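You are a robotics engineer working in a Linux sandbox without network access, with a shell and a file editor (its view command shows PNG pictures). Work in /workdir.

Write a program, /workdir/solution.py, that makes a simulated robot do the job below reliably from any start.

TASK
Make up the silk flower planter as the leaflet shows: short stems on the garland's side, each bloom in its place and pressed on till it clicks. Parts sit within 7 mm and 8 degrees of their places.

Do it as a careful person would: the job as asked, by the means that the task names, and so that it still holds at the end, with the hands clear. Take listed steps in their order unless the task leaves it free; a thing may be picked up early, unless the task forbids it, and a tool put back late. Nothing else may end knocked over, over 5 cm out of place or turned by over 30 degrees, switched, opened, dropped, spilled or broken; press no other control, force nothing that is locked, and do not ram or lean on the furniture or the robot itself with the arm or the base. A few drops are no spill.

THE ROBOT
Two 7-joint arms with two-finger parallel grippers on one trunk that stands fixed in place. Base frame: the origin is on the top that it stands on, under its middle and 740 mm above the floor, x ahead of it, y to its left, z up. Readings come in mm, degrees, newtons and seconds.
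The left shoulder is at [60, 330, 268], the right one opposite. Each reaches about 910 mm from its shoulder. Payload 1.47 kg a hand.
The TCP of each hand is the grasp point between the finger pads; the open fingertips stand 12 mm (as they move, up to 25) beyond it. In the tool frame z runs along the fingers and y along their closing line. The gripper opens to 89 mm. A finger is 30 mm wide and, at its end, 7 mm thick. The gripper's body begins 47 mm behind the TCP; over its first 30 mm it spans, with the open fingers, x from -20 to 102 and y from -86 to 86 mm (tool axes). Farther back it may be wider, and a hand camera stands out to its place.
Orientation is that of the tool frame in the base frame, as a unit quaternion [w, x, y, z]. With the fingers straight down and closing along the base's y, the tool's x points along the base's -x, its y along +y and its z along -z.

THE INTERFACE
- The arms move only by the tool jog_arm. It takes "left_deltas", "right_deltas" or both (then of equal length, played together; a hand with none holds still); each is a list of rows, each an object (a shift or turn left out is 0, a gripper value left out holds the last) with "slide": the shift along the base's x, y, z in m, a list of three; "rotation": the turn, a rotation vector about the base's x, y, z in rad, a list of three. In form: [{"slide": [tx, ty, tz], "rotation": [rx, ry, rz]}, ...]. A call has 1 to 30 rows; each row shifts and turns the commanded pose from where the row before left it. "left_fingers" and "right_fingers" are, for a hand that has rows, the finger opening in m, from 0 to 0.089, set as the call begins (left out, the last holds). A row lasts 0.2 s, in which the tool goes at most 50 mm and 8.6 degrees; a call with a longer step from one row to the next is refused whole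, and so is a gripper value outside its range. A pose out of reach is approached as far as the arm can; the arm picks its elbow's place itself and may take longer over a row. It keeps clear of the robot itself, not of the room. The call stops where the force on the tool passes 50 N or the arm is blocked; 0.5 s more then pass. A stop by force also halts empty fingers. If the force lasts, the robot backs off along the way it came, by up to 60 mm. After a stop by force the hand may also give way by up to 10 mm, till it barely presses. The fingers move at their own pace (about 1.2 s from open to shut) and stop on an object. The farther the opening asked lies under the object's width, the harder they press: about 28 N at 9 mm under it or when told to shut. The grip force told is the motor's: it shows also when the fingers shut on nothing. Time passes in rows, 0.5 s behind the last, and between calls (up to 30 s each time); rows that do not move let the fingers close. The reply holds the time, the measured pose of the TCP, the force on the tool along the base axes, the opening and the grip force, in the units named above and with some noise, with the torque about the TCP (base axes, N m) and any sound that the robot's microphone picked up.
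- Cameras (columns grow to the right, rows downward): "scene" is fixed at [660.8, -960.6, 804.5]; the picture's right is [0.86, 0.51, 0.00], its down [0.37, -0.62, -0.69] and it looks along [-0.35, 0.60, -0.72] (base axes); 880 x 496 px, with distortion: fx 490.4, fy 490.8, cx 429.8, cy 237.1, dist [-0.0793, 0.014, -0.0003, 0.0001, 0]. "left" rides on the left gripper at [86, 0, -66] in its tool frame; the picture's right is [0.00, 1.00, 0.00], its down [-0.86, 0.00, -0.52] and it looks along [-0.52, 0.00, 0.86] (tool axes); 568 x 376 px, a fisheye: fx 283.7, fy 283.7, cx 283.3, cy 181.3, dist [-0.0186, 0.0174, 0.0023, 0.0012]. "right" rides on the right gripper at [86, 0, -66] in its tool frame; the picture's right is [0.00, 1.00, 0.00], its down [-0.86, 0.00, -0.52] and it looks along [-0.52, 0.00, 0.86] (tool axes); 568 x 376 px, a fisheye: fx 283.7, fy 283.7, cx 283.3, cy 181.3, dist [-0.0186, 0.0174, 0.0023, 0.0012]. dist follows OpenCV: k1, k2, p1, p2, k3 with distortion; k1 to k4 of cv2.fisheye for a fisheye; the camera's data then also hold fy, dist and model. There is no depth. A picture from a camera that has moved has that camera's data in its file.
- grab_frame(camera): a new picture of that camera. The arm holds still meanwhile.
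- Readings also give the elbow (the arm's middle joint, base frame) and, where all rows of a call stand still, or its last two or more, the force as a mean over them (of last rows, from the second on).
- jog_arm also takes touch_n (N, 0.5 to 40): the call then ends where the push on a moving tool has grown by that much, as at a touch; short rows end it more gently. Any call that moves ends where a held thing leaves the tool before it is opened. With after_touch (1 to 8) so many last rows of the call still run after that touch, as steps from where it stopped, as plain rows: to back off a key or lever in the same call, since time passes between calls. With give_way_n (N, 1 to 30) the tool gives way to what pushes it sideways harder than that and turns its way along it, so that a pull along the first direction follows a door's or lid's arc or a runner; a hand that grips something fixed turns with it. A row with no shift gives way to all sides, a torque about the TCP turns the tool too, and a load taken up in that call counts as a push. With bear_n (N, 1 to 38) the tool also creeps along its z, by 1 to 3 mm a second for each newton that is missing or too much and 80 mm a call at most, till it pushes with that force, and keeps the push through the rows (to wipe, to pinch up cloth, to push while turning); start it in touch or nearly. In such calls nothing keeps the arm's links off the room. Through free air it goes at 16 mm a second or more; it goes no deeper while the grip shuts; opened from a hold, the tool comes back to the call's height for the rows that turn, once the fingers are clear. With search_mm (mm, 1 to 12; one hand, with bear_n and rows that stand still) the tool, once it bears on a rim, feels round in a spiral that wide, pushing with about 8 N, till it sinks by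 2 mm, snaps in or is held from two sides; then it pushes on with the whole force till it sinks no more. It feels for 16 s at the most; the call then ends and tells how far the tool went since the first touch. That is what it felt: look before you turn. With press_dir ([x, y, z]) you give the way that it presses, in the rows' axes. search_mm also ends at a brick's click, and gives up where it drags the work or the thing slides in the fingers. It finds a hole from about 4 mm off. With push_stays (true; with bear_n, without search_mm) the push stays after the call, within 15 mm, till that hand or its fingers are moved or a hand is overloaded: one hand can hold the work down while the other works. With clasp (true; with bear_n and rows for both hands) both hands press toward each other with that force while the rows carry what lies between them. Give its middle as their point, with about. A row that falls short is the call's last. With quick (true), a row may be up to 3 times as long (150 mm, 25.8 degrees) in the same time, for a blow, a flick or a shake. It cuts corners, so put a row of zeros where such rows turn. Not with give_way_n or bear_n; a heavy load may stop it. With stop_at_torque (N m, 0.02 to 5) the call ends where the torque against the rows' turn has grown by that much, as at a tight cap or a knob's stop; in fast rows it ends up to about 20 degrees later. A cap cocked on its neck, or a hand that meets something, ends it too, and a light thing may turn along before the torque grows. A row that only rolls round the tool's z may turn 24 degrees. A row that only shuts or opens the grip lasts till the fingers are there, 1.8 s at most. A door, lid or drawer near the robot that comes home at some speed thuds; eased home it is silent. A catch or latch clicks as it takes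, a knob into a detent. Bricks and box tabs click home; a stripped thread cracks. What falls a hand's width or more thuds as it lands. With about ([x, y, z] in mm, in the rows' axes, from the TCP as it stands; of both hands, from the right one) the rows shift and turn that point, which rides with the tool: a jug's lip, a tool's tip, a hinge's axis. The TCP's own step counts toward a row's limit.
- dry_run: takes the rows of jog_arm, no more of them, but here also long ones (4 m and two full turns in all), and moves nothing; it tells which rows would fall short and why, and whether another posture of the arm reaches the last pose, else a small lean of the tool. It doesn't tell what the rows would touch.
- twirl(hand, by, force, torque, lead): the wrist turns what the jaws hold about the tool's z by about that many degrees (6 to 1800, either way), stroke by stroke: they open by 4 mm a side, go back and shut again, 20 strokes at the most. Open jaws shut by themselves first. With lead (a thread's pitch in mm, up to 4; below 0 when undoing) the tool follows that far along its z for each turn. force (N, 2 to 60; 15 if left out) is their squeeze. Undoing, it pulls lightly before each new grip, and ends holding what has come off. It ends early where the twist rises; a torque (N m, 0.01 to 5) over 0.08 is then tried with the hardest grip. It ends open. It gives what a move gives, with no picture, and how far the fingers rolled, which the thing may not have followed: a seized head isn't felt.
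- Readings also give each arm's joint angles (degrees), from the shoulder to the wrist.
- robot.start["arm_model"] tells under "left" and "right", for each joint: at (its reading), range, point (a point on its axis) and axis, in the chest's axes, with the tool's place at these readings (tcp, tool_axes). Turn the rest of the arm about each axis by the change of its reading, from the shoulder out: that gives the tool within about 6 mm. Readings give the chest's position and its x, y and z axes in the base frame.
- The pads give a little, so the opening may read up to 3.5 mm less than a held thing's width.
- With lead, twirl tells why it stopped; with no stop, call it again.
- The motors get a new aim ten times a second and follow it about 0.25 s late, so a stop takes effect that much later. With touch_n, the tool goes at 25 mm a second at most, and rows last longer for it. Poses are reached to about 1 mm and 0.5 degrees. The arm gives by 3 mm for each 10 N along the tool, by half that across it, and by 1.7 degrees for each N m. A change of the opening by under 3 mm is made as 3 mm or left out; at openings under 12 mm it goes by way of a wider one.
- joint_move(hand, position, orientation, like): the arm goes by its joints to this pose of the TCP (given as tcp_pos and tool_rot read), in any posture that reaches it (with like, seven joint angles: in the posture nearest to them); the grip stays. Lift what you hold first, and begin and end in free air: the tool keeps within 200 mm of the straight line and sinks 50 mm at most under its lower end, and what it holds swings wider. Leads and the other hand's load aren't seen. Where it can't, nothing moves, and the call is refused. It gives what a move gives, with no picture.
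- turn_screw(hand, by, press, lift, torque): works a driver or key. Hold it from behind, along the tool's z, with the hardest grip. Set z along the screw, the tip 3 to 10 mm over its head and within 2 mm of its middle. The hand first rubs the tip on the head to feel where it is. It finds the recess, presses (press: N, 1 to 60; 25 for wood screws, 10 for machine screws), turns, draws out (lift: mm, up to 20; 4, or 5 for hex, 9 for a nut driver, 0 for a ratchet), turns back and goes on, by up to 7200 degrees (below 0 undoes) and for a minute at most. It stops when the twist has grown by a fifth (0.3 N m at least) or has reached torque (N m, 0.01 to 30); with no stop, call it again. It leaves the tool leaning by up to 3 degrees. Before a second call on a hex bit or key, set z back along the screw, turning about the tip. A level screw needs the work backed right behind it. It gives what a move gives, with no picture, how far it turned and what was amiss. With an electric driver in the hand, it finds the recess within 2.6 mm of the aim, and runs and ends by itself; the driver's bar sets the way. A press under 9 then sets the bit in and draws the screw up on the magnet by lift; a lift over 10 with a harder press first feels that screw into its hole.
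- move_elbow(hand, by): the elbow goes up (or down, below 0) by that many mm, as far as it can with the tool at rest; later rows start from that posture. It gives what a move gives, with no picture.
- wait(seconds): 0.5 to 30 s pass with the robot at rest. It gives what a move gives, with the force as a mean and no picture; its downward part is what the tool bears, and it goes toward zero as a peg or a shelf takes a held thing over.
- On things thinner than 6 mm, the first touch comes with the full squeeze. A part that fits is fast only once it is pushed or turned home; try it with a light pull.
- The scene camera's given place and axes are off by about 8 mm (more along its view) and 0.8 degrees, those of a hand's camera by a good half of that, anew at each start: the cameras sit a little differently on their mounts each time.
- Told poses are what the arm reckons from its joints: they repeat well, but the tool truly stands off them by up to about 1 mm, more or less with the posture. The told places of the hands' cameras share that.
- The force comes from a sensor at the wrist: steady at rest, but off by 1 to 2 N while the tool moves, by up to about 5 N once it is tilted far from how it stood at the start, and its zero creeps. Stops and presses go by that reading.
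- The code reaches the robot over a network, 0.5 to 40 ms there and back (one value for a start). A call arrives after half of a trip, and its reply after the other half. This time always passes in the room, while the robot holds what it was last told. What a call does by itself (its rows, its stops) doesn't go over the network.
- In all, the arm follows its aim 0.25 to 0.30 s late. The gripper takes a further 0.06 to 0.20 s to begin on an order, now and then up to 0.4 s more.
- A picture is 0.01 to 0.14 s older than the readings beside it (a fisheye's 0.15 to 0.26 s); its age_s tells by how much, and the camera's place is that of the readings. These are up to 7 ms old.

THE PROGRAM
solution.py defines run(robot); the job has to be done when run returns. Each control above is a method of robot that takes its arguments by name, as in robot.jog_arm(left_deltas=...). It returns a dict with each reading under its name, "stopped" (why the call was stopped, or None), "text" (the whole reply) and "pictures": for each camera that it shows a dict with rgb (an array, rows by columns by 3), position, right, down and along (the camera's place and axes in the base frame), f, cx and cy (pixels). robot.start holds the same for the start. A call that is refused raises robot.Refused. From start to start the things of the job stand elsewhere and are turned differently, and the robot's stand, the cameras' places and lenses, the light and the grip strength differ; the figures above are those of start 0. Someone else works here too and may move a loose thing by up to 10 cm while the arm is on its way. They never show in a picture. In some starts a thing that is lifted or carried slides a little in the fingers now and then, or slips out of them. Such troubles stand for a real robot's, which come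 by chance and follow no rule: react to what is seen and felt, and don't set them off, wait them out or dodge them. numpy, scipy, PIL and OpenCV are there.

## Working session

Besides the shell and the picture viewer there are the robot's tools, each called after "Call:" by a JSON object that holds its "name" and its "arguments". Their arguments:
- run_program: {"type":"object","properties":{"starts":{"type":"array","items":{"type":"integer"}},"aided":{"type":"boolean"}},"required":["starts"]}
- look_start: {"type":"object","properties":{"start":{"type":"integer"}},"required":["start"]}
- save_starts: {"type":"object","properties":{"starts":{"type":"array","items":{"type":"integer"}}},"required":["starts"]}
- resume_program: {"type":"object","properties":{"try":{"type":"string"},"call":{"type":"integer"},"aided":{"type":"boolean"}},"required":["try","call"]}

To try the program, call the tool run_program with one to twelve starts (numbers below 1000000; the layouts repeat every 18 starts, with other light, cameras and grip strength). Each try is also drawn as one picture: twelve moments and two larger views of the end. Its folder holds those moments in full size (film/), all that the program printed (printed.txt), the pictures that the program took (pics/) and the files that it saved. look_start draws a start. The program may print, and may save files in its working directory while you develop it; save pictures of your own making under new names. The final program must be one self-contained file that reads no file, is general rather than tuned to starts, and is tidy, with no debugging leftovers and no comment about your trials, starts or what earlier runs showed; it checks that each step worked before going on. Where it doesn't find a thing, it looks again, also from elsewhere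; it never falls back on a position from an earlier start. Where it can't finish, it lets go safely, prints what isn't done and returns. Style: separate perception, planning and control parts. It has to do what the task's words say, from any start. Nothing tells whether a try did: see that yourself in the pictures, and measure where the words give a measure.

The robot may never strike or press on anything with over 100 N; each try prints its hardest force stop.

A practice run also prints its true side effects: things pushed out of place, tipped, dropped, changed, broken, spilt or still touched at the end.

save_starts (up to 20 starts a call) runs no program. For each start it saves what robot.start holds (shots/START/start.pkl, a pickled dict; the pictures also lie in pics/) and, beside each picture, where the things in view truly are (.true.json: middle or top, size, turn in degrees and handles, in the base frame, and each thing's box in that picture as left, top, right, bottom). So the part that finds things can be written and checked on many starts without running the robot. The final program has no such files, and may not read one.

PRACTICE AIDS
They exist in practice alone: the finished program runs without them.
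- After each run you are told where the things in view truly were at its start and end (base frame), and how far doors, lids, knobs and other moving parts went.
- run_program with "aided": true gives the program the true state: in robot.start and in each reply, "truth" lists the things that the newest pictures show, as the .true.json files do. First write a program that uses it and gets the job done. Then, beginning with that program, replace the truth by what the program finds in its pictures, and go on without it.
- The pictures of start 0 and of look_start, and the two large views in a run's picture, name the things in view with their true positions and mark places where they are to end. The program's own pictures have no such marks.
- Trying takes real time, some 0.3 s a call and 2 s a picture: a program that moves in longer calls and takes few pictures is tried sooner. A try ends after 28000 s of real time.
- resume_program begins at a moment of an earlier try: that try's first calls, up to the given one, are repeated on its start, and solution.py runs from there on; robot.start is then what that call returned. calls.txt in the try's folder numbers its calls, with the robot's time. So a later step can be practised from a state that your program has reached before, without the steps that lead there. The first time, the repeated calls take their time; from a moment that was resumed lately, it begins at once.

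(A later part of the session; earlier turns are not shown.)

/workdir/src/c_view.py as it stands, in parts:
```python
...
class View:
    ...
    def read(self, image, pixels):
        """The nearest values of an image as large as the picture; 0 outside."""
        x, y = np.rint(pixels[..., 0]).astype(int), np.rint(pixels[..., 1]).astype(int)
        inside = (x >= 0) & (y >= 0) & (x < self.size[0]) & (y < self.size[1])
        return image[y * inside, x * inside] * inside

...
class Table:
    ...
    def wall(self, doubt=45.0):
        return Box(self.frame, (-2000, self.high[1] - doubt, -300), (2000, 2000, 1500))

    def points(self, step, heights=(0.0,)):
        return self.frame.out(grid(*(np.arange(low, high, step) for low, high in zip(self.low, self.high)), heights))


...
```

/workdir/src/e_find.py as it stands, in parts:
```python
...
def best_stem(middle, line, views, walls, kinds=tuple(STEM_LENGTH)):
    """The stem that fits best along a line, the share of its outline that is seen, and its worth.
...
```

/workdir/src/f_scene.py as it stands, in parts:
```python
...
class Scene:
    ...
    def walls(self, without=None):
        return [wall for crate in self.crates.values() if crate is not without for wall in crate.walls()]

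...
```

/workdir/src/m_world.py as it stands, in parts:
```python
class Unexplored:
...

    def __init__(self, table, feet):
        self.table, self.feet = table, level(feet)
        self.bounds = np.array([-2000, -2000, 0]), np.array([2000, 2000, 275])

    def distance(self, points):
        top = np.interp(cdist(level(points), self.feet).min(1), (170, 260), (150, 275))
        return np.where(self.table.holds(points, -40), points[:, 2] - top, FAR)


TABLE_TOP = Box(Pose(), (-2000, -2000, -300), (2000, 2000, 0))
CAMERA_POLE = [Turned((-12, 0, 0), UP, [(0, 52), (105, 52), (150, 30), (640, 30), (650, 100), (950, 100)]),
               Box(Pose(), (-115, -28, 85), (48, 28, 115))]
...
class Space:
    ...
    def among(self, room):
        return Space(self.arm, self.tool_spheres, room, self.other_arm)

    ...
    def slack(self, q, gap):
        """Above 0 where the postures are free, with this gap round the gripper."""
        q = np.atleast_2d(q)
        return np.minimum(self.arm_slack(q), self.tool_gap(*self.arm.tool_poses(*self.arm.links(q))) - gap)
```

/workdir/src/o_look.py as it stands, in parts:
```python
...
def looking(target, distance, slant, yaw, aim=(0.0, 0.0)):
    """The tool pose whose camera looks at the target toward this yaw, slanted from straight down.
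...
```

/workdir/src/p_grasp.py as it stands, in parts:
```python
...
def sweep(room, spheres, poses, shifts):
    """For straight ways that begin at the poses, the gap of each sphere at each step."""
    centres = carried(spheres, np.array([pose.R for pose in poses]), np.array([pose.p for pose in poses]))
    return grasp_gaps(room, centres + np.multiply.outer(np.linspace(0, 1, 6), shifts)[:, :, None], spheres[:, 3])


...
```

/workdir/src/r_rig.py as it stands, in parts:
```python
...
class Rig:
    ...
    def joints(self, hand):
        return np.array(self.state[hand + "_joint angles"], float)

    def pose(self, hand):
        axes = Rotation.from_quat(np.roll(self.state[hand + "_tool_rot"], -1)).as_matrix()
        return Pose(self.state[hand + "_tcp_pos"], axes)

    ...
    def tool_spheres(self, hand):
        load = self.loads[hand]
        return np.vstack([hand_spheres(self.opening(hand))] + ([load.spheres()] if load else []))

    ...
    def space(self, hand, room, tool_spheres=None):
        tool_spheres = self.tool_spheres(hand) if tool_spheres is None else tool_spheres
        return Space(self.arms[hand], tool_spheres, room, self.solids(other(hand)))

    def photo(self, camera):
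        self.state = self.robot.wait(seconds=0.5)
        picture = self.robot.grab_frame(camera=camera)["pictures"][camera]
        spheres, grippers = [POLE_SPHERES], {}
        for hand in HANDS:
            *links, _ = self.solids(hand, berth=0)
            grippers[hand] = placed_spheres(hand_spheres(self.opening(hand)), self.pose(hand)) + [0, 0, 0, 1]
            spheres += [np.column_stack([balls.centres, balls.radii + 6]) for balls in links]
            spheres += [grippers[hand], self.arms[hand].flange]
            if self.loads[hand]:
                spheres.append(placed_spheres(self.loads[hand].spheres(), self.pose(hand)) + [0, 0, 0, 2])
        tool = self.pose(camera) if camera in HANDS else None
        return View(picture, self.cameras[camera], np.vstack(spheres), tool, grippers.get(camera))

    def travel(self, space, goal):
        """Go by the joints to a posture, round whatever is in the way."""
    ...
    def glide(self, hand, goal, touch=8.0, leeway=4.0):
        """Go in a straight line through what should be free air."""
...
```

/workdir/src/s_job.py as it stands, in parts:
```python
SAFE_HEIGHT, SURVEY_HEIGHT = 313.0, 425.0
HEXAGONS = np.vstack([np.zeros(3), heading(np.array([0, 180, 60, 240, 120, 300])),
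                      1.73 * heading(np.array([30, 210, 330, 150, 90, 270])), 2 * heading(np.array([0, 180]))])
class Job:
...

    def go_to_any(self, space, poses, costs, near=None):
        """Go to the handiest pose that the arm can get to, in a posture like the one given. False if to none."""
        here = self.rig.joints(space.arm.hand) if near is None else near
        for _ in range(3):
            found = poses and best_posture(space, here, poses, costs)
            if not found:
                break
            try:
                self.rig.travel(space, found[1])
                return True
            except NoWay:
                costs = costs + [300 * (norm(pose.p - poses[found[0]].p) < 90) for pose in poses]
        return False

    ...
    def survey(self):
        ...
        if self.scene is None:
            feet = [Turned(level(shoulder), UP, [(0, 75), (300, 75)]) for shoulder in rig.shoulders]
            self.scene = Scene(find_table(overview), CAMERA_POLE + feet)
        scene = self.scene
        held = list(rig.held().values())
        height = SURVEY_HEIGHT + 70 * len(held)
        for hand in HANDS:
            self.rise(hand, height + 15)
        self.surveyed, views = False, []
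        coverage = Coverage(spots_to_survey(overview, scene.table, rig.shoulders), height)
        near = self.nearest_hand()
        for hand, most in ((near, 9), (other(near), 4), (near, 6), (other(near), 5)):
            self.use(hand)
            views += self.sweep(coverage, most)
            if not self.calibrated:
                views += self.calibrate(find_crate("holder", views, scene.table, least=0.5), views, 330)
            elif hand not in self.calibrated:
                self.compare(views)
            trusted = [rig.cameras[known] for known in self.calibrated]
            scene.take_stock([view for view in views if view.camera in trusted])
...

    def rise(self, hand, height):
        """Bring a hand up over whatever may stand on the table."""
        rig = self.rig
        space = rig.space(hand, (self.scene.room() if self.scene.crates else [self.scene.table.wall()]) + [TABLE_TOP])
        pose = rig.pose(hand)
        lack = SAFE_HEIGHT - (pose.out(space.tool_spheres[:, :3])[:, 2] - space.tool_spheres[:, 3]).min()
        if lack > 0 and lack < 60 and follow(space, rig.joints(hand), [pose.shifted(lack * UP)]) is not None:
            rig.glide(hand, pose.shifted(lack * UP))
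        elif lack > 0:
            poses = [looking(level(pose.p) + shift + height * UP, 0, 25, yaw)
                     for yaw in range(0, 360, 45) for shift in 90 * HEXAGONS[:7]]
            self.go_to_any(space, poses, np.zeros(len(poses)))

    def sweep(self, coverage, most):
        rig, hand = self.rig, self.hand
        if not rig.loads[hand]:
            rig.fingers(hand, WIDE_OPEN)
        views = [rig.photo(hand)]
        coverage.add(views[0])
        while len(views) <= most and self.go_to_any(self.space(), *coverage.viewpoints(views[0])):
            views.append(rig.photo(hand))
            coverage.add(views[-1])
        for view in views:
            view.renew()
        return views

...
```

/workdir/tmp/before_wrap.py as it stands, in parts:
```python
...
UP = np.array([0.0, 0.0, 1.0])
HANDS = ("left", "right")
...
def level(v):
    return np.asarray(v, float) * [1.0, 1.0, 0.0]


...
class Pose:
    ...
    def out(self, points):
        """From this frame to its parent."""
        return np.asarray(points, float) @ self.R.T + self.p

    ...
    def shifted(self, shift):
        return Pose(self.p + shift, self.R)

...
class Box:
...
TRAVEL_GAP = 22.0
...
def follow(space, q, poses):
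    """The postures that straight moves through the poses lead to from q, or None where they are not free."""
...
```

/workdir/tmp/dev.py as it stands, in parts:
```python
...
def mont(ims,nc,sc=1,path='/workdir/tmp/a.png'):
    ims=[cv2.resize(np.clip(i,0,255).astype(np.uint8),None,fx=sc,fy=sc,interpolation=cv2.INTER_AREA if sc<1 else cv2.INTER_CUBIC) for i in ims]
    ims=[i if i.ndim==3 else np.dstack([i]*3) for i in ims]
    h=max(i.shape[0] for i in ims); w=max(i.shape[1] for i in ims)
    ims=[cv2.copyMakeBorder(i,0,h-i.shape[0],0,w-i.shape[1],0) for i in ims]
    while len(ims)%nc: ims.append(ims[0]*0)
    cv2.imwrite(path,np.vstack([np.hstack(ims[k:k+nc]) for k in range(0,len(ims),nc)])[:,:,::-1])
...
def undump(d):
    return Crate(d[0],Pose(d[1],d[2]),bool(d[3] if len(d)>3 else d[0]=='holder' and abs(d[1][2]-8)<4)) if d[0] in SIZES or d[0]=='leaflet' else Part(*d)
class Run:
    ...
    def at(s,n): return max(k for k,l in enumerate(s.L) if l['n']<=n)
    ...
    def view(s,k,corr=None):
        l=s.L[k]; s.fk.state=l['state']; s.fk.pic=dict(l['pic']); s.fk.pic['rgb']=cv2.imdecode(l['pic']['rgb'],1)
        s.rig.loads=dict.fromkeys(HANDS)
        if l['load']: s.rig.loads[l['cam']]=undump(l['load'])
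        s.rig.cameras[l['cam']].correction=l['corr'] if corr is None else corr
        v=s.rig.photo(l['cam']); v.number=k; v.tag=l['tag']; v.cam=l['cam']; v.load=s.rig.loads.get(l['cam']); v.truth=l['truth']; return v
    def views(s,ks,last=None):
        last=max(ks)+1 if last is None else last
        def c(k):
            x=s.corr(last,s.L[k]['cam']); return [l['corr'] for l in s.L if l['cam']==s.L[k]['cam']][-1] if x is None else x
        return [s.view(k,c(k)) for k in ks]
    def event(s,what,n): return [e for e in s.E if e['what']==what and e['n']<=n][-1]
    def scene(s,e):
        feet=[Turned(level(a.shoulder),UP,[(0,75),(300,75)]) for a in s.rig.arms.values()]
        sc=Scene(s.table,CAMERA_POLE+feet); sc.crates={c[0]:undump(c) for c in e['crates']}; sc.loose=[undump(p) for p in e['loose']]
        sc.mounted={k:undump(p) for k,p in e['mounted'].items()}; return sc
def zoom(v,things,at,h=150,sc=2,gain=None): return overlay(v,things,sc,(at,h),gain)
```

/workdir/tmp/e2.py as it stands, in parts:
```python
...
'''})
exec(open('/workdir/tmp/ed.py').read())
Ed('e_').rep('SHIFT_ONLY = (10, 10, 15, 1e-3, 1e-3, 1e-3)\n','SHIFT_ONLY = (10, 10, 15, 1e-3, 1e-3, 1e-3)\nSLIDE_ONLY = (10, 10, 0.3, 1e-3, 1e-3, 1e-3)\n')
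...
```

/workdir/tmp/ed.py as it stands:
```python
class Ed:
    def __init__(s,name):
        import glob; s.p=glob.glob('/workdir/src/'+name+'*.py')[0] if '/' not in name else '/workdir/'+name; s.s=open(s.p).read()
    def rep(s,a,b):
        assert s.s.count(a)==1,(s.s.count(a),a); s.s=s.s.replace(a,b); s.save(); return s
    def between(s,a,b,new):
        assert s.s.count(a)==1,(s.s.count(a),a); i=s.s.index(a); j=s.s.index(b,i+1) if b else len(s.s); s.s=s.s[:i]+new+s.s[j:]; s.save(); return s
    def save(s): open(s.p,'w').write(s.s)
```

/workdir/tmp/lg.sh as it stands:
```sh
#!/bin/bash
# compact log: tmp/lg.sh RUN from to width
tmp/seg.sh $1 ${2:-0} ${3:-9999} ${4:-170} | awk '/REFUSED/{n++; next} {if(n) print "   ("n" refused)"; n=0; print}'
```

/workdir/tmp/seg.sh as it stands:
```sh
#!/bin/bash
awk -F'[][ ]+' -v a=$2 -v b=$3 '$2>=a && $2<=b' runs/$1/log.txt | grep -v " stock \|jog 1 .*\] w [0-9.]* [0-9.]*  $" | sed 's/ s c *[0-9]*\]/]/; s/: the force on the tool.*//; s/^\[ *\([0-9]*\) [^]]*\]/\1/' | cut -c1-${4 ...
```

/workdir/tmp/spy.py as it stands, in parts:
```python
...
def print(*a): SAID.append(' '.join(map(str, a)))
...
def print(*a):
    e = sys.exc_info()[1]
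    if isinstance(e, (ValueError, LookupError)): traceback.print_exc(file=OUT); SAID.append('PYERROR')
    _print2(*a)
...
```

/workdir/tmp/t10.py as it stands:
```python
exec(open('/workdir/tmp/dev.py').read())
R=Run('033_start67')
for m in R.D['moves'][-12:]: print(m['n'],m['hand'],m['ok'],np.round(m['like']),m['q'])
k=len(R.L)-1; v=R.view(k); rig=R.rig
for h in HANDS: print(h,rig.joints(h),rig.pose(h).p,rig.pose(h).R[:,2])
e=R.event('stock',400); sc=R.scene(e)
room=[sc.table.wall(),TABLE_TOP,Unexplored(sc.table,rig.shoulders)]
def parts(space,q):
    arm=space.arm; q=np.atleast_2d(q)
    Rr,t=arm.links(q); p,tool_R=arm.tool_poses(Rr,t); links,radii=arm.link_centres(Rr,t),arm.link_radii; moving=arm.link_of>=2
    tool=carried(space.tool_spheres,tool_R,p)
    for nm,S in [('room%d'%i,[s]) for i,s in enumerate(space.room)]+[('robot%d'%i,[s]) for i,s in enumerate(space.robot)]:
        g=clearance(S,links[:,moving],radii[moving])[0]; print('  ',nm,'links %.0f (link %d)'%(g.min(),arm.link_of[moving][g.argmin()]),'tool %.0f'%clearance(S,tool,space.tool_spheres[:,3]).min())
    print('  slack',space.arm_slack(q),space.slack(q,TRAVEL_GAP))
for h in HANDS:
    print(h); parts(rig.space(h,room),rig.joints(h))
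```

```bash
cd /workdir && tmp/lg.sh 033_start67 328 349 200; cat > tmp/t11.py <<'EOF'
exec(open('/workdir/tmp/dev.py').read())
R=Run('033_start67')
ims=[]
for n in (328,339):
    e=R.event('restudy',n); V=R.views(e['views']); sc=R.scene(e); t=undump(e['thing'])
    s,sh,w=best_stem(t.middle,t.axis,V,sc.walls(),[t.kind]); print(n,s.foot,s.tip,sh,w,[v.pose.p for v in V])
    ims+=[zoom(v,[s],s.middle,200,3) for v in V]
k=R.at(346); v=R.view(k); print(v.tag,v.tool.p,v.tool.R); ims.append(zoom(v,[s],s.middle,200,3))
k=R.at(355); v=R.view(k); ims.append(zoom(v,[s],s.middle,200,4))
mont(ims,3)
EOF
python3 tmp/t11.py
```

```text
328 restudy short moved [ 0.8 -1.8  1.1] 
328 picked None w 88.9
328 PLAN right short [  85.6 -202.    17.5] -> [ 283.7 -233.7   86.7] mount True cost 94+47+11 open 26
   (1 refused)
339 restudy short moved [-1.4  1.  -1.2] 
345    jog 9 [  52.7 -172.5   49.8] F [-0.1  0.8  0. ] w 26.0 0.0  
347 TROUBLE the fingers closed to 0 mm on the short stem ['advance', 'pick', 'grip']
328 [ 124.63 -248.1     3.77] [  46.52 -155.8    31.26] 0.8489583333333334 1.1799999999999995 [array([ 266.36, -267.32,  245.29]), array([ 235.09, -149.12,  203.7 ])]
339 [ 123.06 -247.47    3.13] [  45.34 -154.53   29.54] 0.8652849740932642 1.1479166666666667 [array([  48.32, -226.58,  215.33]), array([ 210.7 , -216.26,  176.02])]
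pick [  52.6 -173.3  113.9] [[ 0.4  -0.78  0.49]
 [-0.76 -0.58 -0.3 ]
 [ 0.52 -0.25 -0.82]]
```

View /workdir/tmp/a.png

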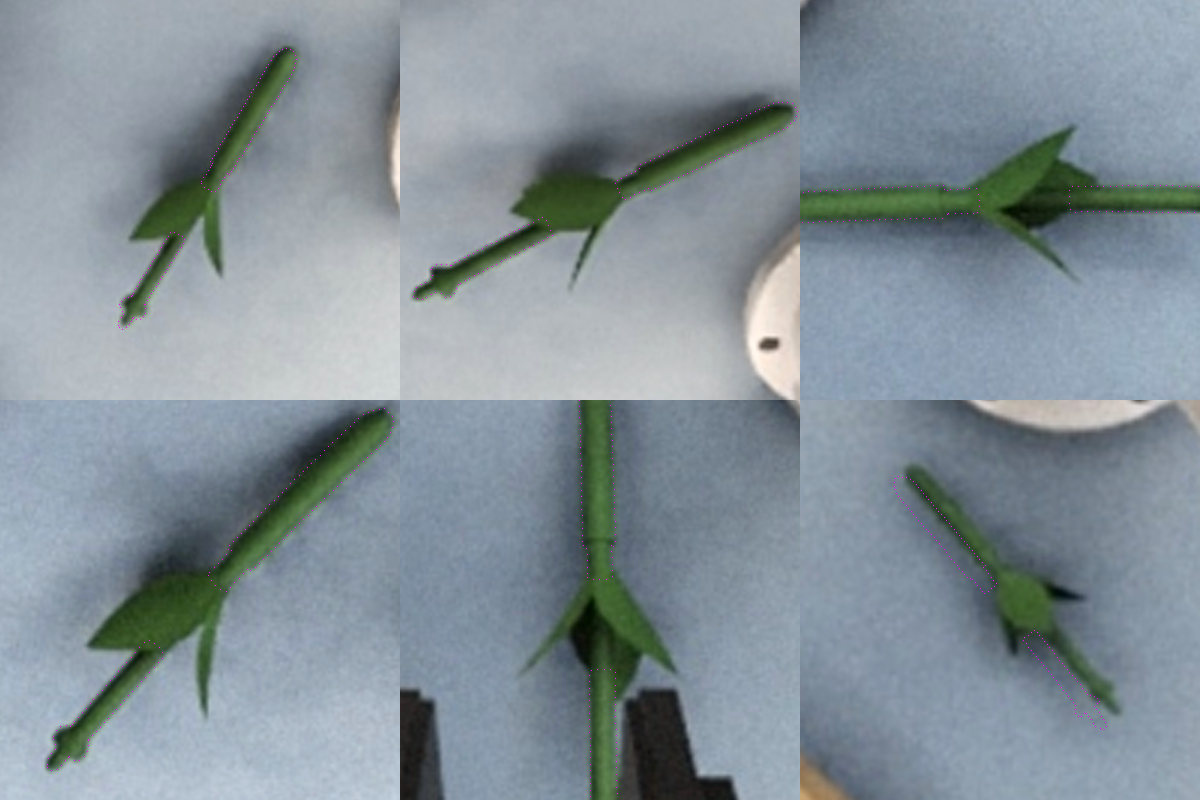

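```bash
cd /workdir && cat > tmp/e3.py <<'EOF'
exec(open('/workdir/tmp/ed.py').read())
Ed('m_').between('    def __init__(self, table, feet):','TABLE_TOP =','''    def __init__(self, table, feet):
        self.column = Box(table.frame, (*table.low - 40, -2000), (*table.high + 40, 2000))
        self.feet = level(feet)
        self.bounds = np.array([-2000, -2000, 0]), np.array([2000, 2000, 275])

    def distance(self, points):
        top = np.interp(cdist(level(points), self.feet).min(1), (170, 260), (150, 275))
        return np.maximum(points[:, 2] - top, self.column.distance(points))


''')
s=Ed('s_')
s.between('    def rise(self','    def sweep(self','''    def rise(self, hand, height):
        """Bring an arm up from among the things that are known, to over whatever else may stand on the table."""
        rig, scene = self.rig, self.scene
        known = rig.space(hand, (scene.room() if scene.crates else [scene.table.wall()]) + [TABLE_TOP])
        blind, pose = known.among(self.room()), rig.pose(hand)
        lack = SAFE_HEIGHT - (pose.out(known.tool_spheres[:, :3])[:, 2] - known.tool_spheres[:, 3]).min()
        if 0 < lack < 60 and follow(known, rig.joints(hand), [pose.shifted(lack * UP)]) is not None:
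            rig.glide(hand, pose.shifted(lack * UP))
        here = rig.joints(hand)
        if blind.slack(here, TRAVEL_GAP)[0] < min(known.slack(here, TRAVEL_GAP)[0], 0) - 3:
            poses = [looking(level(pose.p) + shift + height * UP, 0, 25, yaw)
                     for yaw in range(0, 360, 45) for shift in 90 * HEXAGONS[:13]]
            self.go_to_any(blind, poses, np.zeros(len(poses)), through=known)

''')
s.rep('''        for hand in HANDS:
            self.rise(hand, height + 15)
        self.surveyed, views = False, []
''','''        self.surveyed, views = False, []
        for hand in HANDS:
            self.rise(hand, height + 15)
''')
s.rep('''    def go_to_any(self, space, poses, costs, near=None):
        """Go to the handiest pose that the arm can get to, in a posture like the one given. False if to none."""''','''    def go_to_any(self, space, poses, costs, near=None, through=None):
        """Go to the handiest pose that the arm can get to, in a posture like the one given. False if to none.

        The way there may lead through another space."""''')
s.rep('self.rig.travel(space, found[1])','self.rig.travel(through or space, found[1])')
EOF
python3 tmp/e3.py; python3 tmp/t10.py | tail -26; for s in 63 70; do grep -n TROUBLE runs/033_start$s/log.txt | cut -c1-200; done
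```

```text
left [ 40.6 -48.4   0.6 100.5   2.4  37.1  84. ] [268.9 137.5 852.7] [ 0.74 -0.67  0.02]
right [ 39.8 -60.   16.7 133.9  11.1 109.5 140.9] [  97.9 -173.1  365.1] [-0.   -0.11 -0.99]
left
   room0 links 45 (link 2) tool 45
   room1 links 45 (link 2) tool 45
   room2 links 45 (link 2) tool 45
   robot0 links 45 (link 2) tool 45
   robot1 links 45 (link 2) tool 45
   robot2 links 45 (link 2) tool 45
   robot3 links 45 (link 2) tool 45
   robot4 links 45 (link 2) tool 45
   robot5 links 45 (link 2) tool 45
   robot6 links 45 (link 2) tool 45
  slack [23.] [23.]
right
   room0 links 45 (link 2) tool 45
   room1 links 45 (link 2) tool 45
   room2 links 45 (link 2) tool 45
   robot0 links 45 (link 2) tool 45
   robot1 links 45 (link 2) tool 45
   robot2 links 45 (link 2) tool 45
   robot3 links 45 (link 2) tool 45
   robot4 links 45 (link 2) tool 45
   robot5 links 45 (link 2) tool 45
   robot6 links 45 (link 2) tool 45
  slack [15.] [15.]
137:[426  676s c 64] TROUBLE the short stem sticks 11 mm above its place ['run', 'run', 'advance', 'plant_stem', 'sink']
139:[433  687s c 65] TROUBLE the right arm was stopped on its way: stopped (right hand): the held thing left the tool; the commanded pose is now the measured one ['go_to_any', 'travel', '<genexpr>', '
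210:[618  951s c 90] TROUBLE the fingers closed to 32 mm on the red bloom ['advance', 'pick', 'grip']
125:[402  623s c 77] TROUBLE the red bloom does not click ['run', 'run', 'advance', 'press_bloom', 'press']
```

```bash
cd /workdir && sed -n '122,146p;204,214p' runs/033_start63/log.txt | cut -c1-200; echo; sed -n '96,140p' runs/033_start70/log.txt | cut -c1-200
```

```text
[412  658s c 64]    jog 1 [ 260.2 -465.3  126.3] F [ 0.4  0.3 -1.2] w 7.9 28.4  
[413  660s c 64]    jog 9 [ 260.2 -464.4  120.9] F [ 0.2  0.3 -0.4] w 7.9 28.3 stopped in row 8 (right hand): the force on the tool changed by as muc 
[414  661s c 64]    jog 1 [ 260.2 -464.4  126.3] F [ 0.4  0.2 -1.1] w 7.9 28.0  
[415  662s c 64]    jog 1 [ 258.1 -476.9  126.3] F [ 0.5  0.3 -1.1] w 7.9 27.6  
[416  664s c 64]    jog 9 [ 259.8 -477.1  121.4] F [ 0.2  0.3 -0.1] w 7.9 27.5 stopped in row 7 (right hand): the force on the tool changed by as muc 
[417  664s c 64]    jog 1 [ 259.5 -477.   126.4] F [ 0.3  0.3 -1.3] w 7.9 28.2  
[418  665s c 64]    jog 1 [ 254.3 -472.9  126.2] F [ 0.4  0.1 -1.2] w 7.9 28.0  
[419  667s c 64]    jog 9 [ 253.9 -472.9  121. ] F [ 0.2  0.4 -0.7] w 7.9 27.6 stopped in row 7 (right hand): the force on the tool changed by as muc 
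[420  668s c 64]    jog 1 [ 254.1 -473.1  126.5] F [ 0.3  0.3 -1.2] w 7.9 27.5  
[421  669s c 64]    jog 1 [ 265.5 -467.4  127.3] F [ 0.2  0.2 -1.3] w 7.9 27.7  
[422  671s c 64]    jog 9 [ 264.9 -468.7  121. ] F [ 0.3  0.2 -0.5] w 7.9 28.0 stopped in row 7 (right hand): the force on the tool changed by as muc 
[423  672s c 64]    jog 1 [ 264.8 -468.9  126.8] F [ 0.5  0.2 -1. ] w 7.9 27.6  
[424  673s c 64]    jog 1 [ 257.4 -463.8  126.8] F [ 0.3  0.2 -1.2] w 7.9 27.8  
[425  675s c 64]    jog 9 [ 256.6 -464.7  115.5] F [ 0.3  0.2 -1.2] w 7.9 27.9  
[426  676s c 64]    jog 7 [ 256.9 -465.   112.7] F [ 0.5  0.  -0.7] w 7.9 28.0 stopped in row 3 (right hand): the force on the tool changed by as muc 
[426  676s c 64] TROUBLE the short stem sticks 11 mm above its place ['run', 'run', 'advance', 'plant_stem', 'sink']
[433  687s c 65]    joint_move stopped (right hand): the held thing left the tool; the commanded pose is now the measured one ['heard: thud']
[433  687s c 65] TROUBLE the right arm was stopped on its way: stopped (right hand): the held thing left the tool; the commanded pose is now the measured one ['go_to_any', 'travel', '<genexpr>', '_swi
[465  731s c 66] dev 25 [-28.  -0.  -1.  99. -13.  85. 107.] [-3.1, 0.0, -26.0, 98.6, -12.7, 85.4, 107.4]
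[471  737s c 76] stock 10 views; unseen [] | holder[276,-346,39] leaflet[601,-53,132] planter[274,-347,26] block[179,-85,18] board[582,-501,5] short[417,-358,11] red[670,-583,26] red[393,-443,26] whit
[471  737s c 77] PLAN right short [ 417.  -357.5   10.9] -> [ 250.6 -449.5   87.2] mount True cost 23+41+40 open 26
[478  756s c 78] restudy short moved [ 0.7 -0.7  0.9] 
[484  768s c 79]    jog 9 [ 433.9 -357.4   31.7] F [ 0.2  0.3 -1. ] w 25.6 0.1  
[485  770s c 79]    jog 1 [ 433.9 -357.4   31.6] F [ 0.2  0.2 -1.1] w 7.9 28.1  
[487  775s c 79] picked right short [ 417.7 -358.2   11.8] -> [ 250.6 -449.5   87.2] mount True cost 15+41+43 open 26 w 7.9
[602  927s c 88]    jog 1 [ 276.9 -315.8  229.9] F [0.4 0.  1.9] w 42.8 23.2  
[604  931s c 89] PLAN right red [ 392.7 -443.2   26.4] -> [ 239.8 -400.2  222.1] mount True cost 0+6+4 open 62
[611  940s c 89] restudy red moved [ 1.  -0.5  0.5] 
[616  948s c 90]    jog 9 [ 402.2 -438.5   35. ] F [ 0.3 -0.1 -1.3] w 61.6 0.1  
[617  949s c 90]    jog 1 [ 402.2 -438.    34.9] F [ 0.4  0.1 -1.2] w 32.4 0.0  
[618  951s c 90]    jog 1 [ 402.2 -438.    34.9] F [ 0.3  0.  -1.2] w 61.6 0.0  
[618  951s c 90] TROUBLE the fingers closed to 32 mm on the red bloom ['advance', 'pick', 'grip']
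[657 1006s c 96] stock 10 views; unseen [] | holder[274,-346,39] leaflet[601,-53,132] planter[274,-347,26] block[179,-85,18] board[582,-501,5] red[334,-505,21] yellow[697,-492,26] yellow[635,-367,26] 
[657 1006s c 97] PLAN right red [ 333.9 -504.7   20.6] -> [ 239.8 -400.2  222.1] mount True cost 0+11+5 open 62
[666 1022s c 97] restudy red moved [1.2 0.5 0.1] 
[673 1028s c 98] restudy red moved [0.  0.1 0.1] 

[367  587s c 77] picked left red [80.2 79.  27.1] -> [395.7 297.8 221. ] mount True cost 20+29+7 open 62 w 44.9
[374  595s c 77] load dfoot [ 0.2 -0.8 -0. ] dang 1.9 | 
[374  595s c 77] stem 1 
[378  602s c 77] load dfoot [-1.3 -0.2 -0.3] dang 2.8 | 
[378  602s c 77] stem 1 
[379  603s c 77]    jog 1 [401.  299.7 246.5] F [0.1 0.3 0.6] w 44.9 27.0  
[380  605s c 77]    jog 9 [401.8 298.8 243. ] F [0.5 0.2 1.1] w 44.9 26.7 stopped in row 8 (left hand): the force on the tool changed by as much 
[381  606s c 77]    jog 1 [401.2 298.9 246.2] F [0.6 0.3 0.2] w 44.9 26.6  
[382  606s c 77]    jog 1 [398.6 299.  247.2] F [0.4 0.2 0.4] w 44.9 26.6  
[383  609s c 77]    jog 9 [398.4 298.8 235.1] F [0.4 0.2 0.5] w 44.9 26.7  
[384  609s c 77]    jog 1 [398.4 298.9 234.1] F [0.3 0.1 0.1] w 44.9 26.8  
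[385  610s c 77]    jog 1 [398.6 298.9 233.9] F [0.1 0.1 2.2] w 44.9 26.8  
[386  611s c 77]    jog 1 [399.  298.8 233.8] F [0.1 0.1 4.7] w 44.9 27.1  
[387  612s c 77]    jog 1 [399.  299.1 233.7] F [ 0.2 -0.2  6.2] w 44.9 27.0  
[388  612s c 77]    jog 1 [398.7 298.5 233.7] F [0.  0.2 7.8] w 44.9 26.2  
[389  613s c 77]    jog 1 [399.4 299.  233.6] F [0.1 0.3 9.6] w 44.9 26.4  
[390  614s c 77]    jog 1 [398.5 298.5 233.6] F [ 0.   0.1 11.2] w 44.9 26.8  
[391  615s c 77]    jog 1 [399.  298.6 233.5] F [-0.4  0.4 14.4] w 44.9 26.9  
[392  616s c 77]    jog 1 [399.  299.3 233.5] F [ 0.   0.4 16.2] w 44.9 27.4  
[393  616s c 77]    jog 1 [399.1 298.8 233.4] F [-0.2  0.6 18.1] w 44.9 26.4  
[394  617s c 77]    jog 1 [399.1 298.8 233.4] F [-0.2  0.6 19.8] w 44.9 27.0  
[395  618s c 77]    jog 1 [398.7 299.2 233.4] F [-0.2  0.5 21.4] w 44.9 26.4  
[396  618s c 77]    jog 1 [399.  298.3 233.6] F [-0.4  0.6 23. ] w 44.9 27.1  
[397  619s c 77]    jog 1 [399.3 298.7 233.6] F [-0.5  0.6 24.6] w 44.9 27.0  
[398  620s c 77]    jog 1 [399.2 298.7 233.6] F [-0.4  0.5 28.1] w 44.9 26.8  
[399  621s c 77]    jog 1 [399.4 298.7 233.5] F [-0.4  0.5 29.8] w 44.9 27.4  
[400  622s c 77]    jog 1 [398.6 298.5 233.5] F [ 0.   0.4 31.8] w 44.9 27.1  
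[401  622s c 77]    jog 1 [398.5 298.9 233.2] F [-0.1  0.4 33.6] w 44.9 26.7  
[402  623s c 77]    jog 1 [392.2 299.2 212.9] F [0.1 0.9 2.2] w 44.9 26.9  
[402  623s c 77] TROUBLE the red bloom does not click ['run', 'run', 'advance', 'press_bloom', 'press']
[403  624s c 77]    jog 1 [391.9 299.3 213.2] F [-0.2  0.4  0.6] w 44.9 26.8  
[441  676s c 94] stock 10 views; unseen ['red'] | holder[340,266,39] leaflet[601,48,132] planter[340,267,26] block[534,434,18] board[166,67,5] red[167,225,27] white[114,147,27] yellow[217,125,37] yell
[445  698s c 94] load dfoot [ 2.4 -2.1 -0.4] dang 6.5 | 
[448  705s c 95] PLAN left red [167.1 225.4  27. ] -> [395.3 299.1 221.3] mount True cost 0+10+9 open 62
[457  715s c 95] restudy red moved [-0.4  0.1 -0.5] 
[462  723s c 96]    jog 9 [163.4 216.7  34.9] F [ 1.2 -0.2 -1. ] w 61.9 0.1  
[463  724s c 96]    jog 1 [163.4 216.7  34.9] F [ 1.2 -0.1 -0.5] w 43.9 26.0  
[465  729s c 96] picked left red [166.7 225.5  26.5] -> [395.3 299.1 221.3] mount True cost 0+5+8 open 62 w 43.9
[473  738s c 96] load dfoot [-0.6  0.3 -0.5] dang 1.1 | 
[473  738s c 96] stem 1 
[477  744s c 97] load dfoot [-0.1 -0.2  0.2] dang 0.4 | 
[477  744s c 97] stem 1 
[478  745s c 97]    jog 1 [404.9 300.7 242.4] F [1.1 1.7 0.4] w 43.9 25.8  
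[479  748s c 97]    jog 9 [405.2 300.7 231.3] F [0.7 1.6 1.5] w 43.9 25.1  
[480  748s c 97]    jog 1 [405.5 300.7 231.2] F [0.9 1.6 2.6] w 43.9 25.1  
```

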